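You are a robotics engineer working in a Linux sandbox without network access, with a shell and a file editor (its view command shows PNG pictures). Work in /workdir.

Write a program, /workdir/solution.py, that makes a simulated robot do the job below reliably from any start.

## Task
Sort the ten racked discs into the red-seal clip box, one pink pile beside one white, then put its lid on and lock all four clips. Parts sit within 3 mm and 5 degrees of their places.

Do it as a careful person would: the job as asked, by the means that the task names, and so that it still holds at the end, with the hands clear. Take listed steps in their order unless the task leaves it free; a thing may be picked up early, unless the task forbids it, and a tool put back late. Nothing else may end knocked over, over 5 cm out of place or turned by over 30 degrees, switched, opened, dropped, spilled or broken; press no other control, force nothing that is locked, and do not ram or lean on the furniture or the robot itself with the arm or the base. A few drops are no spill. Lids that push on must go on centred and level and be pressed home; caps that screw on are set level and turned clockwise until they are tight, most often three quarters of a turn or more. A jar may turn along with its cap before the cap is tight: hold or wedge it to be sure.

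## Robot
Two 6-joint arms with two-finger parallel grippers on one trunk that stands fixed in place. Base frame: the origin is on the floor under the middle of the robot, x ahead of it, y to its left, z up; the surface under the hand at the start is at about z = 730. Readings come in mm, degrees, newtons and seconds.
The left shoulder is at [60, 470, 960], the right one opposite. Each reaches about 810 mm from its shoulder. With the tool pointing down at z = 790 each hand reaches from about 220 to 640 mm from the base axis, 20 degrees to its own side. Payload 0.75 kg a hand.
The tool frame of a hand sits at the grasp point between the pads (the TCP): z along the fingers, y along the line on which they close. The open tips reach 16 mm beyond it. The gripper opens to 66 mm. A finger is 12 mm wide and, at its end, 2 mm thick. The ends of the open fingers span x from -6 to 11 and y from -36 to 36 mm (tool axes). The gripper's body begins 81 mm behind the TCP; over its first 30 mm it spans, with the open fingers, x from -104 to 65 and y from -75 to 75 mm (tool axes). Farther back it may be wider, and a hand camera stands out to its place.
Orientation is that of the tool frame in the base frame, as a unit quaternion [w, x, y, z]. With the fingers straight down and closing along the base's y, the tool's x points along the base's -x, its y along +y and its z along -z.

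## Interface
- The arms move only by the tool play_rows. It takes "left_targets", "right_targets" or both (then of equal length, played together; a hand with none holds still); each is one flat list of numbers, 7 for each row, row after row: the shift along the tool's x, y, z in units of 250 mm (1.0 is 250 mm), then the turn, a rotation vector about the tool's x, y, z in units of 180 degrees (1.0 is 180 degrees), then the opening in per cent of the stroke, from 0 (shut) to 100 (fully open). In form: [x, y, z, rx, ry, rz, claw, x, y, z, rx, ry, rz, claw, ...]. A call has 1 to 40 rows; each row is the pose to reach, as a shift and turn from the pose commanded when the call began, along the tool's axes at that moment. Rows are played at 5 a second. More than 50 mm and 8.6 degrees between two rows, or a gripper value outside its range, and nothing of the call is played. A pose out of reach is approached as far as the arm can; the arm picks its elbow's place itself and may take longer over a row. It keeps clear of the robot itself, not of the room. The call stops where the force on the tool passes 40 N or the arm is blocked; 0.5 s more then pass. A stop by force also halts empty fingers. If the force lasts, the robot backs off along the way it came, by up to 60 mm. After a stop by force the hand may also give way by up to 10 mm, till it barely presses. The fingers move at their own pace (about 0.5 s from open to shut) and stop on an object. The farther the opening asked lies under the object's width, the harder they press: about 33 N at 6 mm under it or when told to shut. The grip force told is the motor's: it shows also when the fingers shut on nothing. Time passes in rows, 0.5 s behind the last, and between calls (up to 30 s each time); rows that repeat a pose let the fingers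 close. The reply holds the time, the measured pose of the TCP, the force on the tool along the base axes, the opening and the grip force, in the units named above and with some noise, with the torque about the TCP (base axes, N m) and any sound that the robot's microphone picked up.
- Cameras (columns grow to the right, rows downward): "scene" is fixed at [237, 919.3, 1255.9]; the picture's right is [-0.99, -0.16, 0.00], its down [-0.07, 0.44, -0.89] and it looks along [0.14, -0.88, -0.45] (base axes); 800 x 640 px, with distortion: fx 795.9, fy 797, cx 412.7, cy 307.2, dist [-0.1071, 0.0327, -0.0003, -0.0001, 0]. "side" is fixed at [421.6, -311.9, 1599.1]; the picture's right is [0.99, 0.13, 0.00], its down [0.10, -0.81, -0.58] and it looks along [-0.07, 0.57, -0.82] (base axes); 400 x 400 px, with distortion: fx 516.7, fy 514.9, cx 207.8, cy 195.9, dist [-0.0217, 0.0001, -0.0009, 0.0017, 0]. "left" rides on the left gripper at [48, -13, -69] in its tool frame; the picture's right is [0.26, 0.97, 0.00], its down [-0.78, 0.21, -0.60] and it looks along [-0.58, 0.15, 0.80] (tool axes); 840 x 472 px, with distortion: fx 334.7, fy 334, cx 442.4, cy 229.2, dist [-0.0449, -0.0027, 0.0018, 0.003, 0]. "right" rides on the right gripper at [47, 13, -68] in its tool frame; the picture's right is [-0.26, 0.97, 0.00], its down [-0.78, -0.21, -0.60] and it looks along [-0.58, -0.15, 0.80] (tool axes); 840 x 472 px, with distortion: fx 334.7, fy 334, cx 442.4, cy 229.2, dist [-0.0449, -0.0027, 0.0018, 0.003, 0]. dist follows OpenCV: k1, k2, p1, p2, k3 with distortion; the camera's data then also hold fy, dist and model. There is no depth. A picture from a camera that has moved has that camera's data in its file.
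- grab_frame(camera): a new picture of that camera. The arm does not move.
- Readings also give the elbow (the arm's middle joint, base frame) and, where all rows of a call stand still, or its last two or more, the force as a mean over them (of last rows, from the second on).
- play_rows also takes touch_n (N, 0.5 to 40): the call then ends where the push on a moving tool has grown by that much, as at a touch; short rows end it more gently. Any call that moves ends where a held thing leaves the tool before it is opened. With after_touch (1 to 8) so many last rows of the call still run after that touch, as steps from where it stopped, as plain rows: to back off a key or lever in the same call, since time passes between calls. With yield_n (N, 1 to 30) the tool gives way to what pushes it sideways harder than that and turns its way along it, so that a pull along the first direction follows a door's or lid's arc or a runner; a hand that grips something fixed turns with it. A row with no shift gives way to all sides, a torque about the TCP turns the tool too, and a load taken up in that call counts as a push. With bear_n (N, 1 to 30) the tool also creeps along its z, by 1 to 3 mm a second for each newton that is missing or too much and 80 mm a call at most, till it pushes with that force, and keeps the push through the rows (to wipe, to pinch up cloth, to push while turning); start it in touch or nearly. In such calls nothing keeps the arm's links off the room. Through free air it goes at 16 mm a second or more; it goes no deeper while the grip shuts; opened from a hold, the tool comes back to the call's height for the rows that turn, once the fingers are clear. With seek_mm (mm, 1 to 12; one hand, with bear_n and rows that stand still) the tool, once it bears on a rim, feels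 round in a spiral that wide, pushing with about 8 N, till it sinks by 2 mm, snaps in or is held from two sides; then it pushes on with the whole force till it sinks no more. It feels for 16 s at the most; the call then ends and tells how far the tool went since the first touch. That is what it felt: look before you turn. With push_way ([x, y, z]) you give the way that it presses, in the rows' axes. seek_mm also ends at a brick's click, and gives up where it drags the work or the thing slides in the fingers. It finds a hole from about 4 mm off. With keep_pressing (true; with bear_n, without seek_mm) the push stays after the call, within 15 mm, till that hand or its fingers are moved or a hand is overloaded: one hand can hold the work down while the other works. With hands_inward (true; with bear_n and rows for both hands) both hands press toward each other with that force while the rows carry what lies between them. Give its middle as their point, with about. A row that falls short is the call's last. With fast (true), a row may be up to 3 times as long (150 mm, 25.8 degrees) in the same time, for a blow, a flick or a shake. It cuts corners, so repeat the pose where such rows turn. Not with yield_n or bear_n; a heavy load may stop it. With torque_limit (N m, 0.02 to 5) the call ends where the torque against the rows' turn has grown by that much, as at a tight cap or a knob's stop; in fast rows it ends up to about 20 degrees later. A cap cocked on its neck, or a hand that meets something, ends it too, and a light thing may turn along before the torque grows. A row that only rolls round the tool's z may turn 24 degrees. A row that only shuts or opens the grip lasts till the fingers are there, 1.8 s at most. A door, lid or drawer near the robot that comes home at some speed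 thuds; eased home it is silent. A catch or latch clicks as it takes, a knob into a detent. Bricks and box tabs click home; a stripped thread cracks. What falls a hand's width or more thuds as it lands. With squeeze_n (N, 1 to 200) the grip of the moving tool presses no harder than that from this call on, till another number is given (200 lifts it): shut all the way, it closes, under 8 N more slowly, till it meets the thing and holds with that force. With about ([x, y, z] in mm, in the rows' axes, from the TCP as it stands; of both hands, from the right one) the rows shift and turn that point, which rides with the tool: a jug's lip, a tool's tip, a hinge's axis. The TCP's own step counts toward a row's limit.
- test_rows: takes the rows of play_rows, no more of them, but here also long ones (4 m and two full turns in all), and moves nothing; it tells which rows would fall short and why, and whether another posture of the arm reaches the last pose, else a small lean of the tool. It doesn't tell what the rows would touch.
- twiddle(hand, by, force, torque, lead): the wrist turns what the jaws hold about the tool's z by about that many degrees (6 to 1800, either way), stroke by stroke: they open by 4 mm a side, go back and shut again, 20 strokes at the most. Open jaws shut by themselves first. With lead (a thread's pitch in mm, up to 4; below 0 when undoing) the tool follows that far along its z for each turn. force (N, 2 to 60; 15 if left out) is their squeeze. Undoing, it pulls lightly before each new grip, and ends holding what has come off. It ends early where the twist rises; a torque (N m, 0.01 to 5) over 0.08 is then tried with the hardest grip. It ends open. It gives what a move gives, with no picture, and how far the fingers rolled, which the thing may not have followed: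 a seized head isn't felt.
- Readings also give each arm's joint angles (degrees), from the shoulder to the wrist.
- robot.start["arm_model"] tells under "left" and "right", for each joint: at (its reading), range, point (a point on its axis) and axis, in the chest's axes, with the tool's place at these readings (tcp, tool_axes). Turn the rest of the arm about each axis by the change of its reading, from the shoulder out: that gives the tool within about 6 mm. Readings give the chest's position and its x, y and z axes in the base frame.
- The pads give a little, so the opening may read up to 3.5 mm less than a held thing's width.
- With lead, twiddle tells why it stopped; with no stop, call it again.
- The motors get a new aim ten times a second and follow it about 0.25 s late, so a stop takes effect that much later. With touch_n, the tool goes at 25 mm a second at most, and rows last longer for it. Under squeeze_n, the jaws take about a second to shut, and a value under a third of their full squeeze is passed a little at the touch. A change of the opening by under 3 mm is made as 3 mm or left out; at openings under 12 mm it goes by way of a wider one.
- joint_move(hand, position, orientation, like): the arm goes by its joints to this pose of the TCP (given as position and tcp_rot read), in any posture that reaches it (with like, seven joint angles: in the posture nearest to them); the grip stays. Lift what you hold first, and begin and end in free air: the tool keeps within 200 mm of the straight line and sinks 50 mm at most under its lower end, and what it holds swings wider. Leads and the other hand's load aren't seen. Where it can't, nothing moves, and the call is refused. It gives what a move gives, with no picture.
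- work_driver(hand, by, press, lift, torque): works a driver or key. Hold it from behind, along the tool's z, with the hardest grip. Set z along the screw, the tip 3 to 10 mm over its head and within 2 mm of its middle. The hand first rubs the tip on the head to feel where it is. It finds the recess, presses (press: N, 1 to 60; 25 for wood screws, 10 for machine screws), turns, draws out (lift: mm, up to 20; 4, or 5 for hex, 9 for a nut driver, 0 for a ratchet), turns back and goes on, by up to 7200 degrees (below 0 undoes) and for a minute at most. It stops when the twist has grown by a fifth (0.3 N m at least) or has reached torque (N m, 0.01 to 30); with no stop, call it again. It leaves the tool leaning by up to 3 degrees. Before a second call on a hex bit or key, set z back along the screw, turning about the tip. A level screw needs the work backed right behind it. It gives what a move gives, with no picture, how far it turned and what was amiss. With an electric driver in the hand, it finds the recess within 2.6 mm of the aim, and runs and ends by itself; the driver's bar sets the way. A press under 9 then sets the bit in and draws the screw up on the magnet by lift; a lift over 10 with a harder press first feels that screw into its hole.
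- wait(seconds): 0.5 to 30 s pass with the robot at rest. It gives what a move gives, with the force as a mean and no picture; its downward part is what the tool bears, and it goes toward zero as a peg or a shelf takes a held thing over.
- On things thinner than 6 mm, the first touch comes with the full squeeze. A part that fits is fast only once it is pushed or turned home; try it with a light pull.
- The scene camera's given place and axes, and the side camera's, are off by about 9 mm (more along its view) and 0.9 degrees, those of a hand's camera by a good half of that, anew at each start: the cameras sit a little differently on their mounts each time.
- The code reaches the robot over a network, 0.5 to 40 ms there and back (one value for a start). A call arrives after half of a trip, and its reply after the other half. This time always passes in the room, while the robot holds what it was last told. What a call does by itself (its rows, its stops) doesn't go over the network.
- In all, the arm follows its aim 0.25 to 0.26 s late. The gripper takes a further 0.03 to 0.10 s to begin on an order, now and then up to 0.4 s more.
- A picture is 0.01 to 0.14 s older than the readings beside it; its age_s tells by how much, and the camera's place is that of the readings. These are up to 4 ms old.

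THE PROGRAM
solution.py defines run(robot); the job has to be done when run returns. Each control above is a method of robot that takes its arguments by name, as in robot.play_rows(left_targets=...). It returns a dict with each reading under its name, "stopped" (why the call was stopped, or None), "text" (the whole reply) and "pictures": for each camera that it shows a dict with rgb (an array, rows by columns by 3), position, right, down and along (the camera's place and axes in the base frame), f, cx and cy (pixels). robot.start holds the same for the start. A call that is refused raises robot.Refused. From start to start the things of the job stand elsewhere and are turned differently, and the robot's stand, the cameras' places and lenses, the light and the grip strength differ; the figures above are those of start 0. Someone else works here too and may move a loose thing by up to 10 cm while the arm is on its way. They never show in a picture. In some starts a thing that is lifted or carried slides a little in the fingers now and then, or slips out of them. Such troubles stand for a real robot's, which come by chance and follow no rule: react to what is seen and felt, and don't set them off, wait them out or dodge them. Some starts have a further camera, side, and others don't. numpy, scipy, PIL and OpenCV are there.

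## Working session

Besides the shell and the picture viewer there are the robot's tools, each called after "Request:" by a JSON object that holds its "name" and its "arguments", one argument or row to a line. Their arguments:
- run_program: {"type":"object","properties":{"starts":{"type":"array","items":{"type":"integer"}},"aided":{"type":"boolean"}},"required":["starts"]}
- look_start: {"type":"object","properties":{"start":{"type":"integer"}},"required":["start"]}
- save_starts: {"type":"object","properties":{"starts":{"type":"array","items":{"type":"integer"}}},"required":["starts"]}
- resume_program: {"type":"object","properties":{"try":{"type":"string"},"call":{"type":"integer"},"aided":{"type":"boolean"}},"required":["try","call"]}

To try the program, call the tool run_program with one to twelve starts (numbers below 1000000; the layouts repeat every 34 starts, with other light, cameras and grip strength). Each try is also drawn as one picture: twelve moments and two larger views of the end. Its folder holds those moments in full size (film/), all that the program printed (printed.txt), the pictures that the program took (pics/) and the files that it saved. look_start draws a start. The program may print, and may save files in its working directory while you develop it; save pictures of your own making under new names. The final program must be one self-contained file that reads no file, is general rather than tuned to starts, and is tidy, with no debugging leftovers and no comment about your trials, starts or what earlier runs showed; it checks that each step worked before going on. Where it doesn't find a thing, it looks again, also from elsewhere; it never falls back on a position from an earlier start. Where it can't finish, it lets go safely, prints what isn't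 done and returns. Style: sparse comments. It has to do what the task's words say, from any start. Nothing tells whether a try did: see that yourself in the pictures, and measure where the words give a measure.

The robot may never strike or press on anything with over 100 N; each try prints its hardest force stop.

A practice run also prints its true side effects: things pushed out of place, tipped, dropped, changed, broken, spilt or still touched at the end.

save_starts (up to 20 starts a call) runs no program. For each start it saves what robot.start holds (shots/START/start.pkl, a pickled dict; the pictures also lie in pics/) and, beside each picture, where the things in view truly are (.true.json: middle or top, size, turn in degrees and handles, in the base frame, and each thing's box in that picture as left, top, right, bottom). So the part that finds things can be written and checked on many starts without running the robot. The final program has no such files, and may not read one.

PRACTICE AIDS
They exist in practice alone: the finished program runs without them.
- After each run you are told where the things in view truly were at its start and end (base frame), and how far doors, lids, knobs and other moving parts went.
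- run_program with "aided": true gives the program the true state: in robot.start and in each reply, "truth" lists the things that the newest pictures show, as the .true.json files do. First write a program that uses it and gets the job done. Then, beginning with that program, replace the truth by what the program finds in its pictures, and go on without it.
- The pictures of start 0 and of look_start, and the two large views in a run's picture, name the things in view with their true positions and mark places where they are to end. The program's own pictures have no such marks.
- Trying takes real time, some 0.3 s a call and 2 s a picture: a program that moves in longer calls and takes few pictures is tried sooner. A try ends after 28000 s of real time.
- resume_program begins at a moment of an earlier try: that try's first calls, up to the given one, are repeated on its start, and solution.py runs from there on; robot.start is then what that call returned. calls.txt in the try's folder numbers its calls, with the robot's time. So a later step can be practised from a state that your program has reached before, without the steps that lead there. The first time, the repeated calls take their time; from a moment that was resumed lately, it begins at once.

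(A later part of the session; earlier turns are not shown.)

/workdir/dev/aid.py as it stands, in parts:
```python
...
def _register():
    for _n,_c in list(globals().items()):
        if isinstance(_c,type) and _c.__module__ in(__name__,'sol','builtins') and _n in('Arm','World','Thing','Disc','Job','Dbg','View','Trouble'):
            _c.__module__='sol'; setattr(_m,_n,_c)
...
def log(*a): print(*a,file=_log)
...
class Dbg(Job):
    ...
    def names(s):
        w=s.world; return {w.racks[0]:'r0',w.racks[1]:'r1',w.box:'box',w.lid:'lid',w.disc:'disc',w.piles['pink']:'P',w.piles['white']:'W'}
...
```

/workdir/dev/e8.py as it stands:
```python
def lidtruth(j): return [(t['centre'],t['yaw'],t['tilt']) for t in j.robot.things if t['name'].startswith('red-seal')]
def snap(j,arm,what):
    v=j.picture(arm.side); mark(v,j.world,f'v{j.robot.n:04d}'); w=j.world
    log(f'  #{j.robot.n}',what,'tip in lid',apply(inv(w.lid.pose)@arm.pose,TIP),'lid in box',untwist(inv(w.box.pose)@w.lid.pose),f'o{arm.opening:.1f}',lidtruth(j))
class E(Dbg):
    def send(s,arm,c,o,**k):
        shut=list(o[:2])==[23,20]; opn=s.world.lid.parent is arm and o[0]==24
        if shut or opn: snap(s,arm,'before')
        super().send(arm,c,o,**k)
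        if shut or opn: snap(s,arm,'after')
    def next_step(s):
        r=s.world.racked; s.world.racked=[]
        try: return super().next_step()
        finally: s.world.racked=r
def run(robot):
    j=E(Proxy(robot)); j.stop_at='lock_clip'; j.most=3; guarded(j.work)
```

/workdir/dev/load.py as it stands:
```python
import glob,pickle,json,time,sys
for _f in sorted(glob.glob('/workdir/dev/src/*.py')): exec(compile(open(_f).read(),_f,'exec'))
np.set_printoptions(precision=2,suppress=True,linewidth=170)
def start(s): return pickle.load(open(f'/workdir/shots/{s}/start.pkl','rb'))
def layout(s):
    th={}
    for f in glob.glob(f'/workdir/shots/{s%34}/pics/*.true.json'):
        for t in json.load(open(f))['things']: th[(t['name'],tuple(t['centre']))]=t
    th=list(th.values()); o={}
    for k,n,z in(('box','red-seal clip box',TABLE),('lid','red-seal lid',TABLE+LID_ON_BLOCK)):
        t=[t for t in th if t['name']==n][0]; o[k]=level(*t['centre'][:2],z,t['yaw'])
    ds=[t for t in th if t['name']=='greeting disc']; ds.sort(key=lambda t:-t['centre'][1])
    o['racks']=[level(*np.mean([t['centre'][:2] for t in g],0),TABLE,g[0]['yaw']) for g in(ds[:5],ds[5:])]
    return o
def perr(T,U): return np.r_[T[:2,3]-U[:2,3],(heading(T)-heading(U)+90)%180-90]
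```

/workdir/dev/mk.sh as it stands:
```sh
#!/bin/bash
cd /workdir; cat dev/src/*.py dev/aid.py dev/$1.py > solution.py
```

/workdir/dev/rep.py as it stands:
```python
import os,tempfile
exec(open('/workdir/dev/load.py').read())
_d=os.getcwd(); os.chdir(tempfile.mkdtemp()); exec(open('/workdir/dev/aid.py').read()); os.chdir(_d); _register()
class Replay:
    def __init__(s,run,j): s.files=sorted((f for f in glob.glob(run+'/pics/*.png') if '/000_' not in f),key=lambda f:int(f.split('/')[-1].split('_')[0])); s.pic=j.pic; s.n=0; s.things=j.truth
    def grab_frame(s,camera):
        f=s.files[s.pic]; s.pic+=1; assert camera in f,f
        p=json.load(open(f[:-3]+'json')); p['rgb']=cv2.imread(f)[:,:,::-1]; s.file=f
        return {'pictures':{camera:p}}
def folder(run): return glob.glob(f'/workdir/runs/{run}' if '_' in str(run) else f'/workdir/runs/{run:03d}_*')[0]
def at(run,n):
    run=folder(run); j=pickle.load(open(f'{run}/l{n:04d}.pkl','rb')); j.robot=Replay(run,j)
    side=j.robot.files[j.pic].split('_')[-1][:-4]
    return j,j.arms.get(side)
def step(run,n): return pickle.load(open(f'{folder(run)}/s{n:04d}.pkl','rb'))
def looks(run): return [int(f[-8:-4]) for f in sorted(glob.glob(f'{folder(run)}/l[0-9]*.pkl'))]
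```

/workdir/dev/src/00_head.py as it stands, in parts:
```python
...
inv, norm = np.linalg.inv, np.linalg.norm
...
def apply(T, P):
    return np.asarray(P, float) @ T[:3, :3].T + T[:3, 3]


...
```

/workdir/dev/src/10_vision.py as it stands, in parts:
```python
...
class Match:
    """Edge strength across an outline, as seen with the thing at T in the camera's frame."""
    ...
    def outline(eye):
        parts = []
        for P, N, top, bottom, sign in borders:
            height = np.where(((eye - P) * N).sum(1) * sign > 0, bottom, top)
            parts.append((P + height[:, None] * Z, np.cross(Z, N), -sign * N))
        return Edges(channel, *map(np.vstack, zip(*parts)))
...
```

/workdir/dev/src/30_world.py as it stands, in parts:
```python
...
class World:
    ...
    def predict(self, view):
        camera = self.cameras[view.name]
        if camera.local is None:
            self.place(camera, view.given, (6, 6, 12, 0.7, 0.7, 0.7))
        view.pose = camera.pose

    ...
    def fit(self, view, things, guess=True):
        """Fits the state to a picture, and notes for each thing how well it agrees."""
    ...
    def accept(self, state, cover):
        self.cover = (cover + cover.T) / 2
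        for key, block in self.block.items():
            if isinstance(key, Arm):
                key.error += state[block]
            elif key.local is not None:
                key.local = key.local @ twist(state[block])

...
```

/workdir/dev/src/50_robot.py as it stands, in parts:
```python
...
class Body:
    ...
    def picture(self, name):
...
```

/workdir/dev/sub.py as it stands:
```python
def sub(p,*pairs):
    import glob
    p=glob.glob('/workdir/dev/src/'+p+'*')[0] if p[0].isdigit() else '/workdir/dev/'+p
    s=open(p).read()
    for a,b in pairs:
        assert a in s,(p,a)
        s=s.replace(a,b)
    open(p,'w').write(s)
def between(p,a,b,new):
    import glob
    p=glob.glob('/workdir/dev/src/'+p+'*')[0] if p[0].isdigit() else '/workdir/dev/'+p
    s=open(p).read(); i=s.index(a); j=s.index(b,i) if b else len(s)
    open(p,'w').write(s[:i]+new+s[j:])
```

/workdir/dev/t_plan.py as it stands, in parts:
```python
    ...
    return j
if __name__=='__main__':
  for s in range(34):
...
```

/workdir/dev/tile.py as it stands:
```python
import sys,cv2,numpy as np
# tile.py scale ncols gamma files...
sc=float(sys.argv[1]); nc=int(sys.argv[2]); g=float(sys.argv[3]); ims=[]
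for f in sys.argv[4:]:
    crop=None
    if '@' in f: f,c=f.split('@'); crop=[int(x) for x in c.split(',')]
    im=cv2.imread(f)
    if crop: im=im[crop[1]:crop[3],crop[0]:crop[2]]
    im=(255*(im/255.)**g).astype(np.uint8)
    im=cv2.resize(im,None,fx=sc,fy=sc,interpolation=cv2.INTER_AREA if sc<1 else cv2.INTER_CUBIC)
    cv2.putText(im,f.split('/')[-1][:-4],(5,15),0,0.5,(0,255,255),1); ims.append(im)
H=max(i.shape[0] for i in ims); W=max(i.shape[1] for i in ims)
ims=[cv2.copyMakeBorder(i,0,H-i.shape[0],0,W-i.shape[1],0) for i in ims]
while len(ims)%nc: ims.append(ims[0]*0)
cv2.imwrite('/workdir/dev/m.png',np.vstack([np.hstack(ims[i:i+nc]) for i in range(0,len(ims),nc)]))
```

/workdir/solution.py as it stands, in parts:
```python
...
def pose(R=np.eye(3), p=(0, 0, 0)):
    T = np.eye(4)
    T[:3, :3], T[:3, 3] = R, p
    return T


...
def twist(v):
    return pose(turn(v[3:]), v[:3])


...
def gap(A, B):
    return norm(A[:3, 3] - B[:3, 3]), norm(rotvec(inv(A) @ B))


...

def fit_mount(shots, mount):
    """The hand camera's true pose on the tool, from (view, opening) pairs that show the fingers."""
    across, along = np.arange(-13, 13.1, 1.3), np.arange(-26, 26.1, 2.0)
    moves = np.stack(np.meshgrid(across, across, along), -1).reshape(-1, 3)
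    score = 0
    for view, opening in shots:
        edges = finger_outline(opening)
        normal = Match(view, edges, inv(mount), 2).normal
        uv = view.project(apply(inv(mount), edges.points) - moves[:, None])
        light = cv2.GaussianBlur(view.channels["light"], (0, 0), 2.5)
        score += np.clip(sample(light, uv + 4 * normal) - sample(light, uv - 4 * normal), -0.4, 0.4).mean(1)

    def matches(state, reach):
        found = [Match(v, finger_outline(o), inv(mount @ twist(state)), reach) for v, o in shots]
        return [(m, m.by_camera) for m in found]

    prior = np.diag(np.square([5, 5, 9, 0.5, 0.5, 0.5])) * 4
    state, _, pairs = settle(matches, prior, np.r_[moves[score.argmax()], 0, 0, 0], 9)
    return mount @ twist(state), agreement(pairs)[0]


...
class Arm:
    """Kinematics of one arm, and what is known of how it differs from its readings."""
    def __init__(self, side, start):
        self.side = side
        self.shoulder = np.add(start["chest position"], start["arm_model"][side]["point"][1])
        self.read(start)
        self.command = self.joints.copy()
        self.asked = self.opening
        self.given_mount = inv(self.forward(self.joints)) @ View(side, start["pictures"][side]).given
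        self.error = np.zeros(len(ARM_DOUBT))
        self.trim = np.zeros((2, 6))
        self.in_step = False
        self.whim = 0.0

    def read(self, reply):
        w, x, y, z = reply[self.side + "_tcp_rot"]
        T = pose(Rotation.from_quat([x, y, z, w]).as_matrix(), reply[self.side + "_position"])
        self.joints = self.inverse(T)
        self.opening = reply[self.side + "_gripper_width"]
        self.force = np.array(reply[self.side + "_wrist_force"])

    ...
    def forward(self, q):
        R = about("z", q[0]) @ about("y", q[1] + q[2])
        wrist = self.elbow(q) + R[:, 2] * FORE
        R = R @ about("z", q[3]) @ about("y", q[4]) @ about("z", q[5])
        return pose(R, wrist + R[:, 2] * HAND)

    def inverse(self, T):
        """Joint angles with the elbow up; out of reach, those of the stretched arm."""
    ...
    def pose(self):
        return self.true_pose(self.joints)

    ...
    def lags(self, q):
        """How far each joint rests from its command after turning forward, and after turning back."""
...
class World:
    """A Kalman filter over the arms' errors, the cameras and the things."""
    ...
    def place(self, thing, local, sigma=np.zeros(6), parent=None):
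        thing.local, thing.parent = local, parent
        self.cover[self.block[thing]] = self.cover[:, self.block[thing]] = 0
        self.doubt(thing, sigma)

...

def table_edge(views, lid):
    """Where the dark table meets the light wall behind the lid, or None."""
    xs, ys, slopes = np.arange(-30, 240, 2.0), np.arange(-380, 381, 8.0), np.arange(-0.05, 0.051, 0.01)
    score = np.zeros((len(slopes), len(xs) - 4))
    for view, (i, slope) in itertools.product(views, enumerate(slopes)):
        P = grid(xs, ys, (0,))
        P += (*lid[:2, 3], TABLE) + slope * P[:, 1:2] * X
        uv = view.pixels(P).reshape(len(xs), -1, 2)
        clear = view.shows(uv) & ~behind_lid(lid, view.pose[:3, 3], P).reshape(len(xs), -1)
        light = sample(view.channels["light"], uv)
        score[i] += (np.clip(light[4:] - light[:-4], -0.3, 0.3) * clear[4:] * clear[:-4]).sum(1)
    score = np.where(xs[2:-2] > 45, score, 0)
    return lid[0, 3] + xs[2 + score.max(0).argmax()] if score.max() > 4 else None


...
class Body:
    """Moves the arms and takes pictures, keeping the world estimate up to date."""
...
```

Request:
{"name": "run_program", "arguments": {
  "starts": [18,8,3],
  "aided": true
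}}

```text
start 18: the program ran to its end; ended at 18 s after 16 calls; force stops 0; side effects: none; picture: runs/020_start18/film.png
truly, at the start (base frame, mm): red-seal clip box middle [400.0, 172.0, 760.0], turned 60.0 degrees; greeting disc middle [344.0, 351.0, 775.0], turned -94.0 degrees; greeting disc middle [380.0, 349.0, 775.0], turned -94.0 degrees; greeting disc middle [416.0, 347.0, 775.0], turned -94.0 degrees; greeting disc middle [452.0, 344.0, 775.0], turned -94.0 degrees; greeting disc middle [488.0, 342.0, 775.0], turned -94.0 degrees; greeting disc middle [371.0, -83.0, 775.0], turned -116.0 degrees; greeting disc middle [403.0, -98.0, 775.0], turned -116.0 degrees; greeting disc middle [436.0, -114.0, 775.0], turned -116.0 degrees; greeting disc middle [468.0, -130.0, 775.0], turned -116.0 degrees; greeting disc middle [500.0, -146.0, 775.0], turned -116.0 degrees; red-seal lid middle [585.0, 112.0, 776.0], turned -88.0 degrees; disc rack middle [436.0, -114.0, 744.0], turned -116.0 degrees; red lid four-dot clip middle [520.0, 110.0, 780.0], turned to 0.0 degrees (shut 90.0, open 0.0); disc rack middle [416.0, 347.0, 744.0], turned -94.0 degrees; red lid one-dot clip middle [588.0, 20.0, 780.0], turned to 0.0 degrees (shut 90.0, open 0.0)
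truly, at the end (base frame, mm): red-seal clip box middle [400.0, 172.0, 760.0], turned 60.0 degrees; greeting disc middle [344.0, 351.0, 775.0], turned -94.0 degrees; greeting disc middle [380.0, 349.0, 775.0], turned -94.0 degrees; greeting disc middle [416.0, 347.0, 775.0], turned -94.0 degrees; greeting disc middle [452.0, 344.0, 775.0], turned -94.0 degrees; greeting disc middle [488.0, 342.0, 775.0], turned -94.0 degrees; greeting disc middle [371.0, -83.0, 775.0], turned -116.0 degrees; greeting disc middle [403.0, -98.0, 775.0], turned -116.0 degrees; greeting disc middle [436.0, -114.0, 775.0], turned -116.0 degrees; greeting disc middle [468.0, -130.0, 775.0], turned -116.0 degrees; greeting disc middle [500.0, -146.0, 775.0], turned -116.0 degrees; red-seal lid middle [585.0, 112.0, 776.0], turned -88.0 degrees; disc rack middle [416.0, 347.0, 744.0], turned -94.0 degrees; red lid three-dot clip middle [583.0, 205.0, 780.0], turned to 0.0 degrees (shut 90.0, open 0.0); red lid four-dot clip middle [520.0, 110.0, 780.0], turned to 0.0 degrees (shut 90.0, open 0.0); disc rack middle [436.0, -114.0, 744.0], turned -116.0 degrees
truly, parts that move: red lid four-dot clip turns from 90 (shut) to 0 (open) degrees: 0 at the start, 0 to 0 on the way, 0 at the end; red lid one-dot clip turns from 90 (shut) to 0 (open) degrees: 0 at the start, 0 to 0 on the way, 0 at the end; red lid three-dot clip turns from 90 (shut) to 0 (open) degrees: 0 at the start, 0 to 0 on the way, 0 at the end
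Traceback (most recent call last):
  File "solution.py", line 1619, in guarded
    try: f()
         ~^^
  File "solution.py", line 1196, in work
    self.next_step()()
    ~~~~~~~~~~~~~~~~^^
  File "solution.py", line 1590, in step
    r=s.robot; s.save(f's{r.n:04d}')
               ~~~~~~^^^^^^^^^^^^^^^
  File "solution.py", line 1568, in save
    r=s.robot; s.robot=None; v=s.__dict__.pop('view',None); s.pic=r.pic; s.truth=r.things; _register(); pickle.dump(s,open(name+'.pkl','wb')); s.robot=r; s.view=v
                                                                                                        ~~~~~~~~~~~^^^^^^^^^^^^^^^^^^^^^^^^^^
_pickle.PicklingError: Can't pickle <class '<run_path>.E'>: import of module '<run_path>' failed

start 8: the program ran to its end; ended at 17 s after 16 calls; force stops 0; side effects: none; picture: runs/020_start8/film.png
truly, at the start (base frame, mm): red-seal clip box middle [321.0, 18.0, 760.0], turned -43.0 degrees; greeting disc middle [241.0, 186.0, 775.0], turned -80.0 degrees; greeting disc middle [276.0, 193.0, 775.0], turned -80.0 degrees; greeting disc middle [312.0, 199.0, 775.0], turned -80.0 degrees; greeting disc middle [347.0, 206.0, 775.0], turned -80.0 degrees; greeting disc middle [383.0, 212.0, 775.0], turned -80.0 degrees; greeting disc middle [303.0, -140.0, 775.0], turned -113.0 degrees; greeting disc middle [336.0, -154.0, 775.0], turned -113.0 degrees; greeting disc middle [369.0, -168.0, 775.0], turned -113.0 degrees; greeting disc middle [402.0, -182.0, 775.0], turned -113.0 degrees; greeting disc middle [435.0, -197.0, 775.0], turned -113.0 degrees; red-seal lid middle [507.0, 30.0, 776.0], turned -94.0 degrees; disc rack middle [369.0, -168.0, 744.0], turned -113.0 degrees; red lid one-dot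 clip middle [500.0, -62.0, 780.0], turned to 0.0 degrees (shut 90.0, open 0.0); red lid four-dot clip middle [442.0, 35.0, 780.0], turned to 0.0 degrees (shut 90.0, open 0.0); lid block middle [507.0, 30.0, 752.0], turned -94.0 degrees
truly, at the end (base frame, mm): red-seal clip box middle [321.0, 18.0, 760.0], turned -43.0 degrees; greeting disc middle [241.0, 186.0, 775.0], turned -80.0 degrees; greeting disc middle [276.0, 193.0, 775.0], turned -80.0 degrees; greeting disc middle [312.0, 199.0, 775.0], turned -80.0 degrees; greeting disc middle [347.0, 206.0, 775.0], turned -80.0 degrees; greeting disc middle [383.0, 212.0, 775.0], turned -80.0 degrees; greeting disc middle [303.0, -140.0, 775.0], turned -113.0 degrees; greeting disc middle [336.0, -154.0, 775.0], turned -113.0 degrees; greeting disc middle [369.0, -168.0, 775.0], turned -113.0 degrees; greeting disc middle [402.0, -182.0, 775.0], turned -113.0 degrees; greeting disc middle [435.0, -197.0, 775.0], turned -113.0 degrees; red-seal lid middle [507.0, 30.0, 776.0], turned -94.0 degrees; disc rack middle [312.0, 199.0, 744.0], turned -80.0 degrees; disc rack middle [369.0, -168.0, 744.0], turned -113.0 degrees; red lid three-dot clip middle [514.0, 122.0, 780.0], turned to 0.0 degrees (shut 90.0, open 0.0); red lid one-dot clip middle [500.0, -62.0, 780.0], turned to 0.0 degrees (shut 90.0, open 0.0)
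truly, parts that move: red lid one-dot clip turns from 90 (shut) to 0 (open) degrees: 0 at the start, 0 to 0 on the way, 0 at the end; red lid four-dot clip turns from 90 (shut) to 0 (open) degrees: 0 at the start, 0 to 0 on the way, 0 at the end; red lid three-dot clip turns from 90 (shut) to 0 (open) degrees: 0 at the start, 0 to 0 on the way, 0 at the end
Traceback (most recent call last):
  File "solution.py", line 1619, in guarded
    try: f()
         ~^^
  File "solution.py", line 1196, in work
    self.next_step()()
    ~~~~~~~~~~~~~~~~^^
  File "solution.py", line 1590, in step
    r=s.robot; s.save(f's{r.n:04d}')
               ~~~~~~^^^^^^^^^^^^^^^
  File "solution.py", line 1568, in save
    r=s.robot; s.robot=None; v=s.__dict__.pop('view',None); s.pic=r.pic; s.truth=r.things; _register(); pickle.dump(s,open(name+'.pkl','wb')); s.robot=r; s.view=v
                                                                                                        ~~~~~~~~~~~^^^^^^^^^^^^^^^^^^^^^^^^^^
_pickle.PicklingError: Can't pickle <class '<run_path>.E'>: import of module '<run_path>' failed

start 3: the program ran to its end; ended at 19 s after 16 calls; force stops 0; side effects: none; picture: runs/020_start3/film.png
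truly, at the start (base frame, mm): red-seal clip box middle [419.0, 99.0, 760.0], turned 113.0 degrees; greeting disc middle [385.0, 361.0, 775.0], turned -95.0 degrees; greeting disc middle [421.0, 357.0, 775.0], turned -95.0 degrees; greeting disc middle [457.0, 354.0, 775.0], turned -95.0 degrees; greeting disc middle [492.0, 350.0, 775.0], turned -95.0 degrees; greeting disc middle [528.0, 347.0, 775.0], turned -95.0 degrees; greeting disc middle [358.0, -89.0, 775.0], turned -83.0 degrees; greeting disc middle [394.0, -85.0, 775.0], turned -83.0 degrees; greeting disc middle [429.0, -80.0, 775.0], turned -83.0 degrees; greeting disc middle [465.0, -76.0, 775.0], turned -83.0 degrees; greeting disc middle [501.0, -72.0, 775.0], turned -83.0 degrees; red-seal lid middle [598.0, 167.0, 776.0], turned -83.0 degrees; disc rack middle [429.0, -80.0, 744.0], turned -83.0 degrees; red lid four-dot clip middle [534.0, 159.0, 780.0], turned to 0.0 degrees (shut 90.0, open 0.0); disc rack middle [457.0, 354.0, 744.0], turned -95.0 degrees; red lid three-dot clip middle [587.0, 259.0, 780.0], turned to 0.0 degrees (shut 90.0, open 0.0)
truly, at the end (base frame, mm): red-seal clip box middle [419.0, 99.0, 760.0], turned 113.0 degrees; greeting disc middle [385.0, 361.0, 775.0], turned -95.0 degrees; greeting disc middle [421.0, 357.0, 775.0], turned -95.0 degrees; greeting disc middle [457.0, 354.0, 775.0], turned -95.0 degrees; greeting disc middle [492.0, 350.0, 775.0], turned -95.0 degrees; greeting disc middle [528.0, 347.0, 775.0], turned -95.0 degrees; greeting disc middle [358.0, -89.0, 775.0], turned -83.0 degrees; greeting disc middle [394.0, -85.0, 775.0], turned -83.0 degrees; greeting disc middle [429.0, -80.0, 775.0], turned -83.0 degrees; greeting disc middle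 [465.0, -76.0, 775.0], turned -83.0 degrees; greeting disc middle [501.0, -72.0, 775.0], turned -83.0 degrees; red-seal lid middle [598.0, 167.0, 776.0], turned -83.0 degrees; disc rack middle [457.0, 354.0, 744.0], turned -95.0 degrees; red lid four-dot clip middle [534.0, 159.0, 780.0], turned to 0.0 degrees (shut 90.0, open 0.0); red lid three-dot clip middle [587.0, 259.0, 780.0], turned to 0.0 degrees (shut 90.0, open 0.0); disc rack middle [429.0, -80.0, 744.0], turned -83.0 degrees
truly, parts that move: red lid four-dot clip turns from 90 (shut) to 0 (open) degrees: 0 at the start, 0 to 0 on the way, 0 at the end; red lid three-dot clip turns from 90 (shut) to 0 (open) degrees: 0 at the start, 0 to 0 on the way, 0 at the end
Traceback (most recent call last):
  File "solution.py", line 1619, in guarded
    try: f()
         ~^^
  File "solution.py", line 1196, in work
    self.next_step()()
    ~~~~~~~~~~~~~~~~^^
  File "solution.py", line 1590, in step
    r=s.robot; s.save(f's{r.n:04d}')
               ~~~~~~^^^^^^^^^^^^^^^
  File "solution.py", line 1568, in save
    r=s.robot; s.robot=None; v=s.__dict__.pop('view',None); s.pic=r.pic; s.truth=r.things; _register(); pickle.dump(s,open(name+'.pkl','wb')); s.robot=r; s.view=v
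                                                                                                        ~~~~~~~~~~~^^^^^^^^^^^^^^^^^^^^^^^^^^
_pickle.PicklingError: Can't pickle <class '<run_path>.E'>: import of module '<run_path>' failed
```

```bash
cd /workdir; for s in 18 8 3; do echo S$s; awk '/pick_lid/{f=1} f' runs/020_start$s/log.txt | sed -E 's/ (r0|r1|!r0|!r1|P|W|!P|!W):[0-9]+\/[0-9]+//g; s/ t[0-9.]+ / /; s/corr\[[^]]*\]//; s/  +/ /g' | cut -c1-200 | head -24; done
```

```text
S18
S8
S3
```

```bash
cd /workdir; python3 - <<'EOF'
exec(open('/workdir/dev/sub.py').read())
sub('aid.py',("'Dbg','View'","'Dbg','E','View'"))
EOF
cat > dev/smoke.py <<'EOF'
# smoke.py START... : runs solution.py against perfect kinematics with the vision stubbed out
import sys,os,tempfile,pickle,glob,json,numpy as np,time
L={}; exec(open('/workdir/dev/load.py').read(),L)
src=open('/workdir/solution.py').read()
class Refused(Exception): pass
def trial(s,wall=None,quiet=False):
    os.chdir(tempfile.mkdtemp()); G={'__name__':'<run_path>'}; exec(compile(src,'solution.py','exec'),G); g=type('g',(),{k:staticmethod(v) if callable(v) and not isinstance(v,type) else v for k,v in G.items() if not k.startswith('__')})
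    lay=L['layout'](s); st=L['start'](s)
    class Robot:
        def __init__(r):
            r.start=dict(st); r.start.setdefault('text',''); r.Refused=Refused; r.n=0; r.rows=0; r.job=None
            r.k={h:g.Arm(h,st) for h in g.SIDES}; r.T={h:a.forward(a.joints) for h,a in r.k.items()}; r.o={h:66. for h in g.SIDES}
        def reply(r,text=''):
            r.n+=1; o={'text':text,'stopped':None,'time_s':r.rows/5}
            for h,T in r.T.items():
                k=r.k[h]; q=k.inverse(T); assert (q>g.JOINT_LOW-12).all() and (q<g.JOINT_HIGH+8).all(),(h,q); T=k.forward(q+k.lags(q).mean(0))
                x,y,z,w=g.Rotation.from_matrix(T[:3,:3]).as_quat(); o.update({h+'_tcp_rot':[w,x,y,z],h+'_position':T[:3,3],h+'_gripper_width':r.o[h],h+'_wrist_force':[0,0,0]})
            return o
        def play_rows(r,left_targets=None,right_targets=None,**k):
            text=''
            for h,v in(('left',left_targets),('right',right_targets)):
                if v is None: continue
                v=np.reshape(v,(-1,7)); assert 1<=len(v)<=40; r.rows+=len(v)+2.5; Ts=[r.T[h]]+[r.T[h]@g.twist(np.r_[x[:3]*250,x[3:6]*180]) for x in v]
                for a,b in zip(Ts,Ts[1:]): d,an=g.gap(a,b); assert d<50 and an<8.6,(d,an)
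                j=r.job; r.T[h]=Ts[-1]; lo=0.3 if j.world.racked and not getattr(j,'skip',0) or j.world.current else 15
                r.o[h]=max(v[-1,6]*.66,lo)
                if j.lid_on and r.T[h][2,3]<815: text='heard: click'
            return r.reply(text)
        def joint_move(r,hand,position,orientation):
            w,x,y,z=orientation; r.T[hand]=g.pose(g.Rotation.from_quat([x,y,z,w]).as_matrix(),position); return r.reply()
        def wait(r,seconds): return r.reply()
        def grab_frame(r,camera):
            p=dict(st['pictures'][camera]); p['rgb']=p['rgb'][:40,:40]; r.n+=1; return {'pictures':{camera:p},'text':'','stopped':None}
    r=Robot(); init=g.Body.__init__
    def new_init(j,robot): init(j,robot); r.job=j
    g.Body.__init__=new_init
    def update(w,view,things=None):
        if w.lid.local is None:
            w.place(w.box,lay['box']); w.place(w.lid,lay['lid'])
            for a,b in zip(w.racks,lay['racks']): w.place(a,b)
            for i,d in enumerate(w.racked): d.weight=1; d.red=.2*(i%5 in(0,2,3))
        ts=[t for t in w.things if t.local is not None and t.tracked]
        for t in ts: t.count=t.visible=99; t.share=1
        return ts
    g.World.update=update; G['fit_mount']=lambda shots,m:(m,1); G['table_edge']=lambda v,l:wall or l[0,3]+185
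    if 'mark' in G: G['mark']=lambda *a:None
    t=time.time(); G['run'](r); j=r.job
    print(s,'calls',r.n,f't={r.rows/5:.0f} cpu={time.time()-t:.0f}',j.counts,j.lid_on,list(j.open_clips),flush=True)
    return j
if __name__=='__main__':
    for a in sys.argv[1:]:
        a=[int(x) for x in a.split(':')]; trial(*a)
EOF
sed -i 's/^class E(Dbg):/class E(Dbg):\n    skip=1/' dev/e8.py; dev/mk.sh e8; python3 dev/smoke.py 18; dev/mk.sh discs; python3 dev/smoke.py 18; dev/mk.sh e8
```

```text
18 calls 69 t=77 cpu=1 {'pink': 0, 'white': 0} True [0, 1, 2, 3]
18 calls 372 t=482 cpu=5 {'pink': 6, 'white': 4} True [0, 1, 2, 3]
```

Request:
{"name": "run_program", "arguments": {
  "starts": [18,8,3],
  "aided": true
}}

```text
start 18: the program ran to its end; ended at 100 s after 70 calls; force stops 0; side effects: none; picture: runs/021_start18/film.png
truly, at the start (base frame, mm): red-seal clip box middle [400.0, 172.0, 760.0], turned 60.0 degrees; greeting disc middle [344.0, 351.0, 775.0], turned -94.0 degrees; greeting disc middle [380.0, 349.0, 775.0], turned -94.0 degrees; greeting disc middle [416.0, 347.0, 775.0], turned -94.0 degrees; greeting disc middle [452.0, 344.0, 775.0], turned -94.0 degrees; greeting disc middle [488.0, 342.0, 775.0], turned -94.0 degrees; greeting disc middle [371.0, -83.0, 775.0], turned -116.0 degrees; greeting disc middle [403.0, -98.0, 775.0], turned -116.0 degrees; greeting disc middle [436.0, -114.0, 775.0], turned -116.0 degrees; greeting disc middle [468.0, -130.0, 775.0], turned -116.0 degrees; greeting disc middle [500.0, -146.0, 775.0], turned -116.0 degrees; red-seal lid middle [585.0, 112.0, 776.0], turned -88.0 degrees; disc rack middle [436.0, -114.0, 744.0], turned -116.0 degrees; red lid four-dot clip middle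 [520.0, 110.0, 780.0], turned to 0.0 degrees (shut 90.0, open 0.0); disc rack middle [416.0, 347.0, 744.0], turned -94.0 degrees; red lid one-dot clip middle [588.0, 20.0, 780.0], turned to 0.0 degrees (shut 90.0, open 0.0)
truly, at the end (base frame, mm): red-seal clip box middle [400.0, 172.0, 760.0], turned 60.0 degrees; greeting disc middle [344.0, 351.0, 775.0], turned -94.0 degrees; greeting disc middle [380.0, 349.0, 775.0], turned -94.0 degrees; greeting disc middle [416.0, 347.0, 775.0], turned -94.0 degrees; greeting disc middle [452.0, 344.0, 775.0], turned -94.0 degrees; greeting disc middle [488.0, 342.0, 775.0], turned -94.0 degrees; greeting disc middle [371.0, -83.0, 775.0], turned -116.0 degrees; greeting disc middle [403.0, -98.0, 775.0], turned -116.0 degrees; greeting disc middle [436.0, -114.0, 775.0], turned -116.0 degrees; greeting disc middle [468.0, -130.0, 775.0], turned -116.0 degrees; greeting disc middle [500.0, -146.0, 775.0], turned -116.0 degrees; red-seal lid middle [402.0, 168.0, 795.0], turned -120.0 degrees; red lid four-dot clip middle [346.0, 201.0, 800.0], turned to 0.0 degrees (shut 90.0, open 0.0); red lid two-dot clip middle [458.0, 135.0, 796.0], turned to 0.0 degrees (shut 90.0, open 0.0); red lid one-dot clip middle [355.0, 88.0, 797.0], turned to 0.0 degrees (shut 90.0, open 0.0); red lid three-dot clip middle [449.0, 248.0, 800.0], turned to 0.0 degrees (shut 90.0, open 0.0)
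truly, parts that move: red lid four-dot clip turns from 90 (shut) to 0 (open) degrees: 0 at the start, 0 to 0 on the way, 0 at the end; red lid one-dot clip turns from 90 (shut) to 0 (open) degrees: 0 at the start, 0 to 0 on the way, 0 at the end; red lid three-dot clip turns from 90 (shut) to 0 (open) degrees: 0 at the start, 0 to 0 on the way, 0 at the end; red lid two-dot clip turns from 90 (shut) to 0 (open) degrees: 0 at the start, 0 to 0 on the way, 0 at the end

start 8: the program ran to its end; ended at 94 s after 69 calls; force stops 0; side effects: none; picture: runs/021_start8/film.png
truly, at the start (base frame, mm): red-seal clip box middle [321.0, 18.0, 760.0], turned -43.0 degrees; greeting disc middle [241.0, 186.0, 775.0], turned -80.0 degrees; greeting disc middle [276.0, 193.0, 775.0], turned -80.0 degrees; greeting disc middle [312.0, 199.0, 775.0], turned -80.0 degrees; greeting disc middle [347.0, 206.0, 775.0], turned -80.0 degrees; greeting disc middle [383.0, 212.0, 775.0], turned -80.0 degrees; greeting disc middle [303.0, -140.0, 775.0], turned -113.0 degrees; greeting disc middle [336.0, -154.0, 775.0], turned -113.0 degrees; greeting disc middle [369.0, -168.0, 775.0], turned -113.0 degrees; greeting disc middle [402.0, -182.0, 775.0], turned -113.0 degrees; greeting disc middle [435.0, -197.0, 775.0], turned -113.0 degrees; red-seal lid middle [507.0, 30.0, 776.0], turned -94.0 degrees; disc rack middle [369.0, -168.0, 744.0], turned -113.0 degrees; red lid one-dot clip middle [500.0, -62.0, 780.0], turned to 0.0 degrees (shut 90.0, open 0.0); red lid four-dot clip middle [442.0, 35.0, 780.0], turned to 0.0 degrees (shut 90.0, open 0.0); lid block middle [507.0, 30.0, 752.0], turned -94.0 degrees
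truly, at the end (base frame, mm): red-seal clip box middle [321.0, 18.0, 760.0], turned -43.0 degrees; greeting disc middle [241.0, 186.0, 775.0], turned -80.0 degrees; greeting disc middle [276.0, 193.0, 775.0], turned -80.0 degrees; greeting disc middle [312.0, 199.0, 775.0], turned -80.0 degrees; greeting disc middle [347.0, 206.0, 775.0], turned -80.0 degrees; greeting disc middle [383.0, 212.0, 775.0], turned -80.0 degrees; greeting disc middle [303.0, -140.0, 775.0], turned -113.0 degrees; greeting disc middle [336.0, -154.0, 775.0], turned -113.0 degrees; greeting disc middle [369.0, -168.0, 775.0], turned -113.0 degrees; greeting disc middle [402.0, -182.0, 775.0], turned -113.0 degrees; greeting disc middle [435.0, -197.0, 775.0], turned -113.0 degrees; red-seal lid middle [322.0, 22.0, 795.0], turned -42.0 degrees; red lid four-dot clip middle [278.0, -26.0, 800.0], turned to 0.0 degrees (shut 90.0, open 0.0); red lid two-dot clip middle [365.0, 70.0, 796.0], turned to 0.0 degrees (shut 90.0, open 0.0); red lid one-dot clip middle [390.0, -40.0, 800.0], turned to 0.0 degrees (shut 90.0, open 0.0); red lid three-dot clip middle [253.0, 84.0, 797.0], turned to 0.0 degrees (shut 90.0, open 0.0)
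truly, parts that move: red lid one-dot clip turns from 90 (shut) to 0 (open) degrees: 0 at the start, 0 to 0 on the way, 0 at the end; red lid four-dot clip turns from 90 (shut) to 0 (open) degrees: 0 at the start, 0 to 0 on the way, 0 at the end; red lid three-dot clip turns from 90 (shut) to 0 (open) degrees: 0 at the start, 0 to 0 on the way, 0 at the end; red lid two-dot clip turns from 90 (shut) to 0 (open) degrees: 0 at the start, 0 to 0 on the way, 0 at the end

start 3: the program ran to its end; ended at 91 s after 60 calls; force stops 0; side effects: none; picture: runs/021_start3/film.png
truly, at the start (base frame, mm): red-seal clip box middle [419.0, 99.0, 760.0], turned 113.0 degrees; greeting disc middle [385.0, 361.0, 775.0], turned -95.0 degrees; greeting disc middle [421.0, 357.0, 775.0], turned -95.0 degrees; greeting disc middle [457.0, 354.0, 775.0], turned -95.0 degrees; greeting disc middle [492.0, 350.0, 775.0], turned -95.0 degrees; greeting disc middle [528.0, 347.0, 775.0], turned -95.0 degrees; greeting disc middle [358.0, -89.0, 775.0], turned -83.0 degrees; greeting disc middle [394.0, -85.0, 775.0], turned -83.0 degrees; greeting disc middle [429.0, -80.0, 775.0], turned -83.0 degrees; greeting disc middle [465.0, -76.0, 775.0], turned -83.0 degrees; greeting disc middle [501.0, -72.0, 775.0], turned -83.0 degrees; red-seal lid middle [598.0, 167.0, 776.0], turned -83.0 degrees; disc rack middle [429.0, -80.0, 744.0], turned -83.0 degrees; red lid four-dot clip middle [534.0, 159.0, 780.0], turned to 0.0 degrees (shut 90.0, open 0.0); disc rack middle [457.0, 354.0, 744.0], turned -95.0 degrees; red lid three-dot clip middle [587.0, 259.0, 780.0], turned to 0.0 degrees (shut 90.0, open 0.0)
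truly, at the end (base frame, mm): red-seal clip box middle [419.0, 99.0, 760.0], turned 113.0 degrees; greeting disc middle [385.0, 361.0, 775.0], turned -95.0 degrees; greeting disc middle [421.0, 357.0, 775.0], turned -95.0 degrees; greeting disc middle [457.0, 354.0, 775.0], turned -95.0 degrees; greeting disc middle [492.0, 350.0, 775.0], turned -95.0 degrees; greeting disc middle [528.0, 347.0, 775.0], turned -95.0 degrees; greeting disc middle [358.0, -89.0, 775.0], turned -83.0 degrees; greeting disc middle [394.0, -85.0, 775.0], turned -83.0 degrees; greeting disc middle [429.0, -80.0, 775.0], turned -83.0 degrees; greeting disc middle [465.0, -76.0, 775.0], turned -83.0 degrees; greeting disc middle [501.0, -72.0, 775.0], turned -83.0 degrees; red-seal lid middle [598.0, 167.0, 776.0], turned -83.0 degrees; red lid three-dot clip middle [587.0, 259.0, 780.0], turned to 0.0 degrees (shut 90.0, open 0.0); red lid four-dot clip middle [534.0, 159.0, 780.0], turned to 0.0 degrees (shut 90.0, open 0.0); lid block middle [598.0, 167.0, 752.0], turned -83.0 degrees; red lid two-dot clip middle [663.0, 175.0, 780.0], turned to 0.0 degrees (shut 90.0, open 0.0)
truly, parts that move: red lid four-dot clip turns from 90 (shut) to 0 (open) degrees: 0 at the start, 0 to 0 on the way, 0 at the end; red lid three-dot clip turns from 90 (shut) to 0 (open) degrees: 0 at the start, 0 to 0 on the way, 0 at the end; red lid one-dot clip turns from 90 (shut) to 0 (open) degrees: 0 at the start, 0 to 0 on the way, 0 at the end; red lid two-dot clip turns from 90 (shut) to 0 (open) degrees: 0 at the start, 0 to 0 on the way, 0 at the end
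Trying again: the lid was lost from sight
Trying again: the lid was lost from sight
```

```bash
cd /workdir; cat > dev/lg.sh <<'EOF'
#!/bin/bash
# lg.sh RUN_start FROM_PATTERN [lines]
awk "/$2/{f=1} f" /workdir/runs/$1/log.txt | grep -v "mean force\|joints allow" | sed -E 's/ (r0|r1|!r0|!r1|P|W|!P|!W):[0-9]+\/[0-9]+//g; s/ t[0-9.]+ / /; s/corr\[[^]]*\]//; s/ E(box|lid)\[[^]]*\]//g; s/\.0([],)])/\1/g; s/  +/ /g; s/wall=.*//' | cut -c1-${4:-200} | head -${3:-24}
EOF
chmod +x dev/lg.sh; for s in 18 8 3; do echo S$s; dev/lg.sh 021_start$s pick_lid 22; done
```

```text
S18
== #30 pick_lid t=53 
 #33 l o26.0 box:35/40 lid:25/46
 #36 l o26.0 box:26/32 lid:21/39
 #39 l o26.0 box:21/28 lid:17/36
 #44 before tip in lid [72.9 44.5 -2.1] lid in box [ 40.9 -191. 48.3 -0. 0. 31.8] o26.0 [([400, 172, 760], 60, 0), ([583, 112, 782], -91, 7)]
 #46 after tip in lid [73.4 44.4 -2.8] lid in box [ 40.9 -191. 48.3 -0. 0. 31.8] o15.2 [([400, 172, 760], 60, 0), ([582, 113, 783], -92, 9)]
 #49 l o15.2 box:33/42 lid:23/30 heldlid[ 25.5 -81.3 16.2] tilt[-4.5 -5.4]
 [('clip box', [400, 172, 760], 60, 0), ('lid', [581, 114, 835], -92, 8)]
== #49 lay_lid t=76 
 #51 l o15.2 box:56/88 lid:23/30 heldlid[ 25.5 -81.1 16.2] tilt[ 0. -0.1]
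 #56 l o15.2 lid:26/31 heldlid[ 25. -80.9 16.5] tilt[-0.3 -0.2]
 #60 l o15.2 lid:24/32 heldlid[ 24.9 -80.9 16.6] tilt[ 0. -0.3]
 #65 before tip in lid [70.8 44.9 1.2] lid in box [-0.1 -2.4 69. -0.7 -0.2 -0.3] o15.2 [([400, 172, 760], 60, 0), ([401, 170, 795], -121, 0)]
 #67 after tip in lid [70.8 44.9 1.2] lid in box [-0. -2.5 69.1 -0.7 -0.2 -0.3] o24.2 [([400, 172, 760], 60, 0), ([402, 168, 795], -121, 0)]
 #70 l o66.0 lid:60/119
 [-1.3 -3.8 1.7 0.2 -0.9 -0.4] [('clip box', [400, 172, 760], 60, 0), ('lid', [402, 168, 795], -120, 2)]
stop 70
S8
== #30 pick_lid t=52 
 #32 r o26.0 box:34/40 lid:36/59
 #35 r o26.0 box:31/32 lid:28/46
 #39 r o26.0 box:26/26 lid:18/33
 #46 before tip in lid [-72.2 46.6 -3.6] lid in box [-128.1 -135. 48.1 0. -0.1 -51.6] o26.0 [([321, 18, 760], -43, 0), ([508, 30, 777], -95, 1)]
 #48 after tip in lid [-71.9 46.7 -4. ] lid in box [-128.1 -135. 48.1 0. -0.1 -51.6] o15.3 [([321, 18, 760], -43, 0), ([505, 31, 779], -94, 4)]
 #51 r o15.3 box:37/41 lid:20/31 heldlid[21.8 83.4 21.1] tilt[ 0.7 -3.5]
 [('clip box', [321, 18, 760], -43, 0), ('lid', [506, 33, 834], -94, 4)]
== #51 lay_lid t=74 
 #53 r o15.3 box:95/135 lid:18/30 heldlid[22.3 83.3 20.2] tilt[ -1.1 -20.4]
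 #57 r o15.1 lid:26/32 heldlid[22.6 83.3 19.8] tilt[0.1 0.1]
 #59 r o15.1 lid:25/32 heldlid[22.7 83.4 19.7] tilt[0.1 0.1]
 #64 before tip in lid [-73.4 44.2 -3.2] lid in box [ 1.2 -1.4 68.5 -0.2 -0.1 0.1] o15.1 [([321, 18, 760], -43, 0), ([321, 20, 797], -42, 1)]
 #66 after tip in lid [-73.4 44.2 -3.2] lid in box [ 1.4 -2.2 68.1 -0.7 -0.1 0.2] o23.9 [([321, 18, 760], -43, 0), ([322, 22, 795], -42, 0)]
 #69 r o65.9 lid:61/121
 [ 1.1 -3. 1.2 0.3 0.3 1. ] [('clip box', [321, 18, 760], -43, 0), ('lid', [322, 22, 795], -42, 2)]
stop 69
S3
== #30 pick_lid t=52 
 #33 l o26.0 box:56/84 !lid:32/75
 #35 l o26.0 box:33/39 lid:57/89
 #37 l o26.0 box:51/88 !lid:32/73
 #39 l o26.0 !box:36/88 lid:40/68
 #41 l o26.0 !box:35/79 !lid:29/66
TROUBLE the lid was lost from sight
== #42 pick_lid t=73 
 #44 l o26.0 box:53/88 lid:39/74
 #48 l o26.0 !box:34/86 lid:41/72
 #51 l o26.0 !box:34/79 !lid:26/65
TROUBLE the lid was lost from sight
== #52 pick_lid t=83 
 #54 l o26.0 box:53/87 lid:38/76
 #56 l o26.0 !box:38/88 lid:45/69
 #60 l o26.0 !box:33/79 !lid:27/65
TROUBLE the lid was lost from sight
```

```bash
cd /workdir; python3 dev/tile.py 0.75 2 0.8 runs/021_start18/v0039.jpg runs/021_start18/v0060.jpg runs/021_start3/v0051.jpg runs/021_start18/v0070.jpg
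```

```text
(no output)
```

View /workdir/dev/m.png

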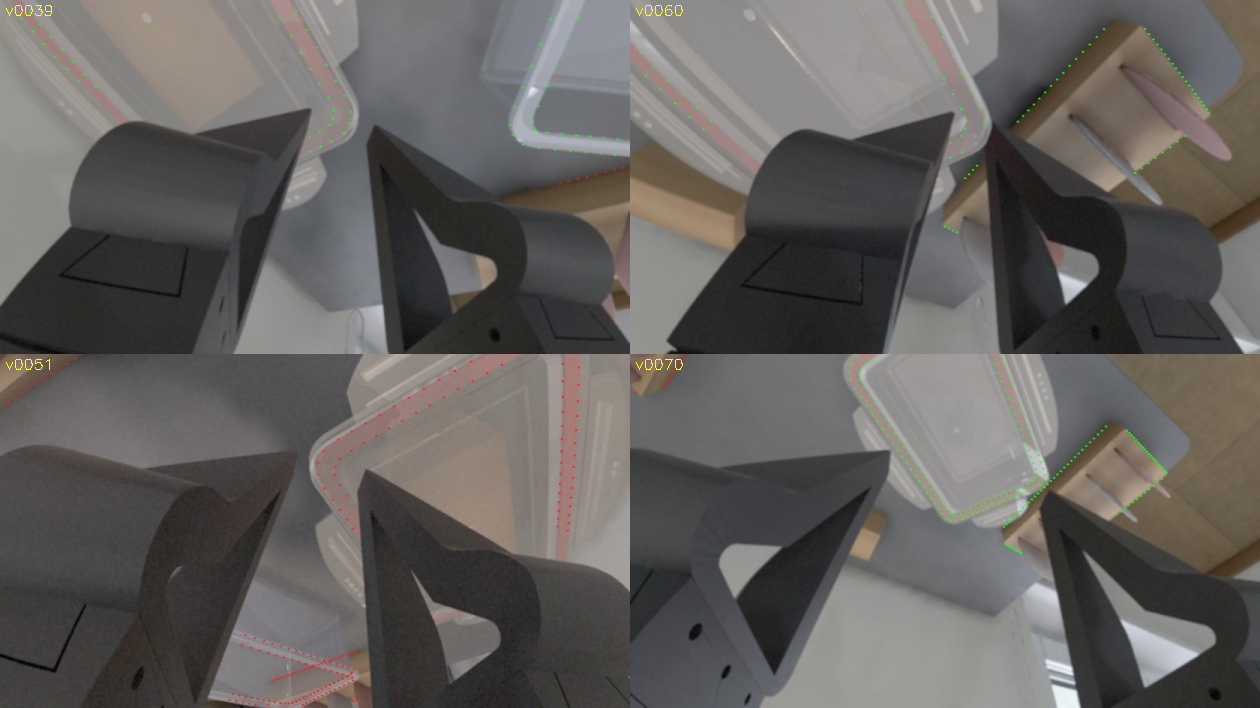

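```bash
cd /workdir; cat > /tmp/a.py <<'EOF'
exec(open('/workdir/dev/rep.py').read())
for run,n in(('021_start3',51),('021_start18',70)):
    j,a=at(run,n); w=j.world; v=j.picture(a.side)
    st,cv=w.fit(v,[w.lid]); w.accept(st,cv); w.predict(v)
    e=w.outline(v,w.lid); m=Match(v,e,inv(v.pose)@w.lid.pose,6)
    print(run,'floor',round(v.floor['red'],3),w.lid.count,w.lid.visible,apply(inv(w.lid.pose),v.pose[:3,3]))
    P=e.points; outer=(abs(P[:,0])>77)|(abs(P[:,1])>50); 
    for nm,side in(('x+',P[:,0]>70),('x-',P[:,0]<-70),('y+',(P[:,1]>44)&(abs(P[:,0])<62)),('y-',(P[:,1]<-44)&(abs(P[:,0])<62))):
        for o in(1,0):
            k=side&(outer==o)&m.visible
            if k.sum()>3: print('  ',nm,'out' if o else 'in ',k.sum(),'d',int(np.median(apply(inv(v.pose)@w.lid.pose,P[k])[:,2])),np.array2string(m.strength[k].mean(0)[::2],precision=1),'errsd',m.error[k].std().round(1))
EOF
python3 /tmp/a.py
```

```text
Traceback (most recent call last):
  File "/tmp/a.py", line 3, in <module>
    j,a=at(run,n); w=j.world; v=j.picture(a.side)
        ~~^^^^^^^
  File "<string>", line 12, in at
AttributeError: Can't get attribute 'E' on <module 'sol'>
```

```bash
cd /workdir; sed -i "s/os.chdir(_d); _register()/os.chdir(_d); E=type('E',(Dbg,),{}); _register()/" dev/rep.py; python3 /tmp/a.py
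```

```text
021_start3 floor 0.047 31 65 [114.9  31.7  92.9]
   x+ out 12 d 89 [ 1.4  1.9  2.4  2.8  2.8  2.3  1.6  0.8  0.1 -0.3 -0.3 -0.2 -0.1] errsd 0.9
   x+ in  15 d 91 [0.2 0.4 1.  1.8 2.6 3.  3.  2.6 1.7 0.9 0.4 0.1 0. ] errsd 0.8
   y+ out 4 d 116 [1.1 1.6 1.8 2.1 2.3 2.5 2.4 1.6 1.4 0.9 0.4 0.2 0. ] errsd 0.9
   y- out 15 d 113 [ 0.1  0.7  1.6  2.8  4.1  4.8  4.9  4.3  3.   1.6  0.6  0.1 -0. ] errsd 0.2
   y- in  14 d 113 [0.4 0.5 0.7 1.3 2.1 2.9 3.5 3.8 3.6 2.9 2.  1.2 0.6] errsd 0.6
021_start18 floor 0.026 61 119 [-49.   32.8 209.3]
   x+ out 18 d 244 [ 0.7  0.9  1.5  2.5  3.6  4.4  4.4  3.7  2.3  0.8 -0.7 -2.2 -3.6] errsd 0.5
   x+ in  20 d 241 [ 0.1  0.4  1.1  2.1  3.3  4.4  4.8  4.4  3.4  1.9  0.4 -1.1 -2.6] errsd 0.8
   x- in  5 d 176 [0.1 0.6 1.2 1.9 2.6 3.3 4.2 4.9 5.  4.5 3.4 2.1 0.7] errsd 1.6
   y+ out 14 d 195 [ 0.1  0.2  0.4  1.   2.1  3.6  4.5  4.5  3.5  2.1  0.9  0.1 -0.3] errsd 0.3
   y+ in  14 d 196 [-0.1  0.   0.5  1.4  2.7  3.9  4.5  4.2  3.1  1.9  1.   0.4 -0.1] errsd 0.5
   y- out 18 d 218 [ 0.1  0.4  1.1  2.3  3.7  4.8  4.9  4.1  2.7  1.3  0.2 -0.7 -1.6] errsd 0.2
   y- in  18 d 216 [ 0.3  0.6  1.2  2.3  3.4  4.2  4.2  3.6  2.5  1.4  0.5 -0.5 -1.5] errsd 0.3
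```

```bash
cd /workdir; cat > /tmp/b.py <<'EOF'
exec(open('/workdir/dev/rep.py').read())
S={}
for run in('018_start4','018_start29','018_start2','021_start3'):
    for n in looks(run)[6::3]:
        j,a=at(run,n); w=j.world; v=j.picture(a.side); w.update(v)
        for t,nm in j.names().items():
            if t.local is not None and t.visible>=16: S.setdefault((nm[0] if nm[0]=='r' else nm)+('H' if isinstance(t.parent,Arm) else ''),[]).append(t.share)
for k,v in S.items(): print(k,len(v),np.percentile(v,[0,5,15,50,85]))
EOF
python3 /tmp/b.py; python3 - <<'EOF'
exec(open('/workdir/dev/sub.py').read())
between('10','        i = (self.strength * np.exp(','        self.weight = self.found','''        a, b, c = self.strength[:, :-2], self.strength[:, 1:-1], self.strength[:, 2:]
        peaks = np.where((b >= a) & (b >= c) & (b > 1), b * np.exp(-0.5 * (self.offsets[1:-1] / reach) ** 2), 0)
        i = peaks.argmax(1)
        a, b, c = (v[np.arange(len(i)), i] for v in (a, b, c))
        self.error = self.offsets[i + 1] + 0.5 * np.clip(0.5 * (a - c) / np.minimum(a - 2 * b + c, -1e-6), -1, 1)
        self.found = self.visible & peaks.any(1)
''')
EOF
echo; python3 /tmp/b.py
```

```text
r 116 [0.  0.1 0.5 0.8 0.9]
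lid 67 [0.  0.4 0.5 0.7 0.8]
box 79 [0.  0.4 0.6 0.8 0.9]
disc 30 [0.6 0.6 0.7 0.8 0.9]
discH 58 [0.5 0.6 0.7 0.8 0.9]
P 53 [0.3 0.3 0.4 0.7 0.9]
W 51 [0.3 0.3 0.4 0.6 0.8]
lidH 16 [0.3 0.3 0.4 0.5 0.6]

r 116 [0.  0.4 0.8 1.  1. ]
lid 67 [0.1 0.9 0.9 1.  1. ]
box 79 [0.  0.6 0.8 1.  1. ]
disc 30 [0.6 0.7 0.8 1.  1. ]
discH 58 [0.6 0.8 0.9 1.  1. ]
P 53 [0.5 0.6 0.6 0.9 1. ]
W 51 [0.4 0.5 0.5 0.8 1. ]
lidH 16 [0.7 0.8 0.8 0.9 0.9]
```

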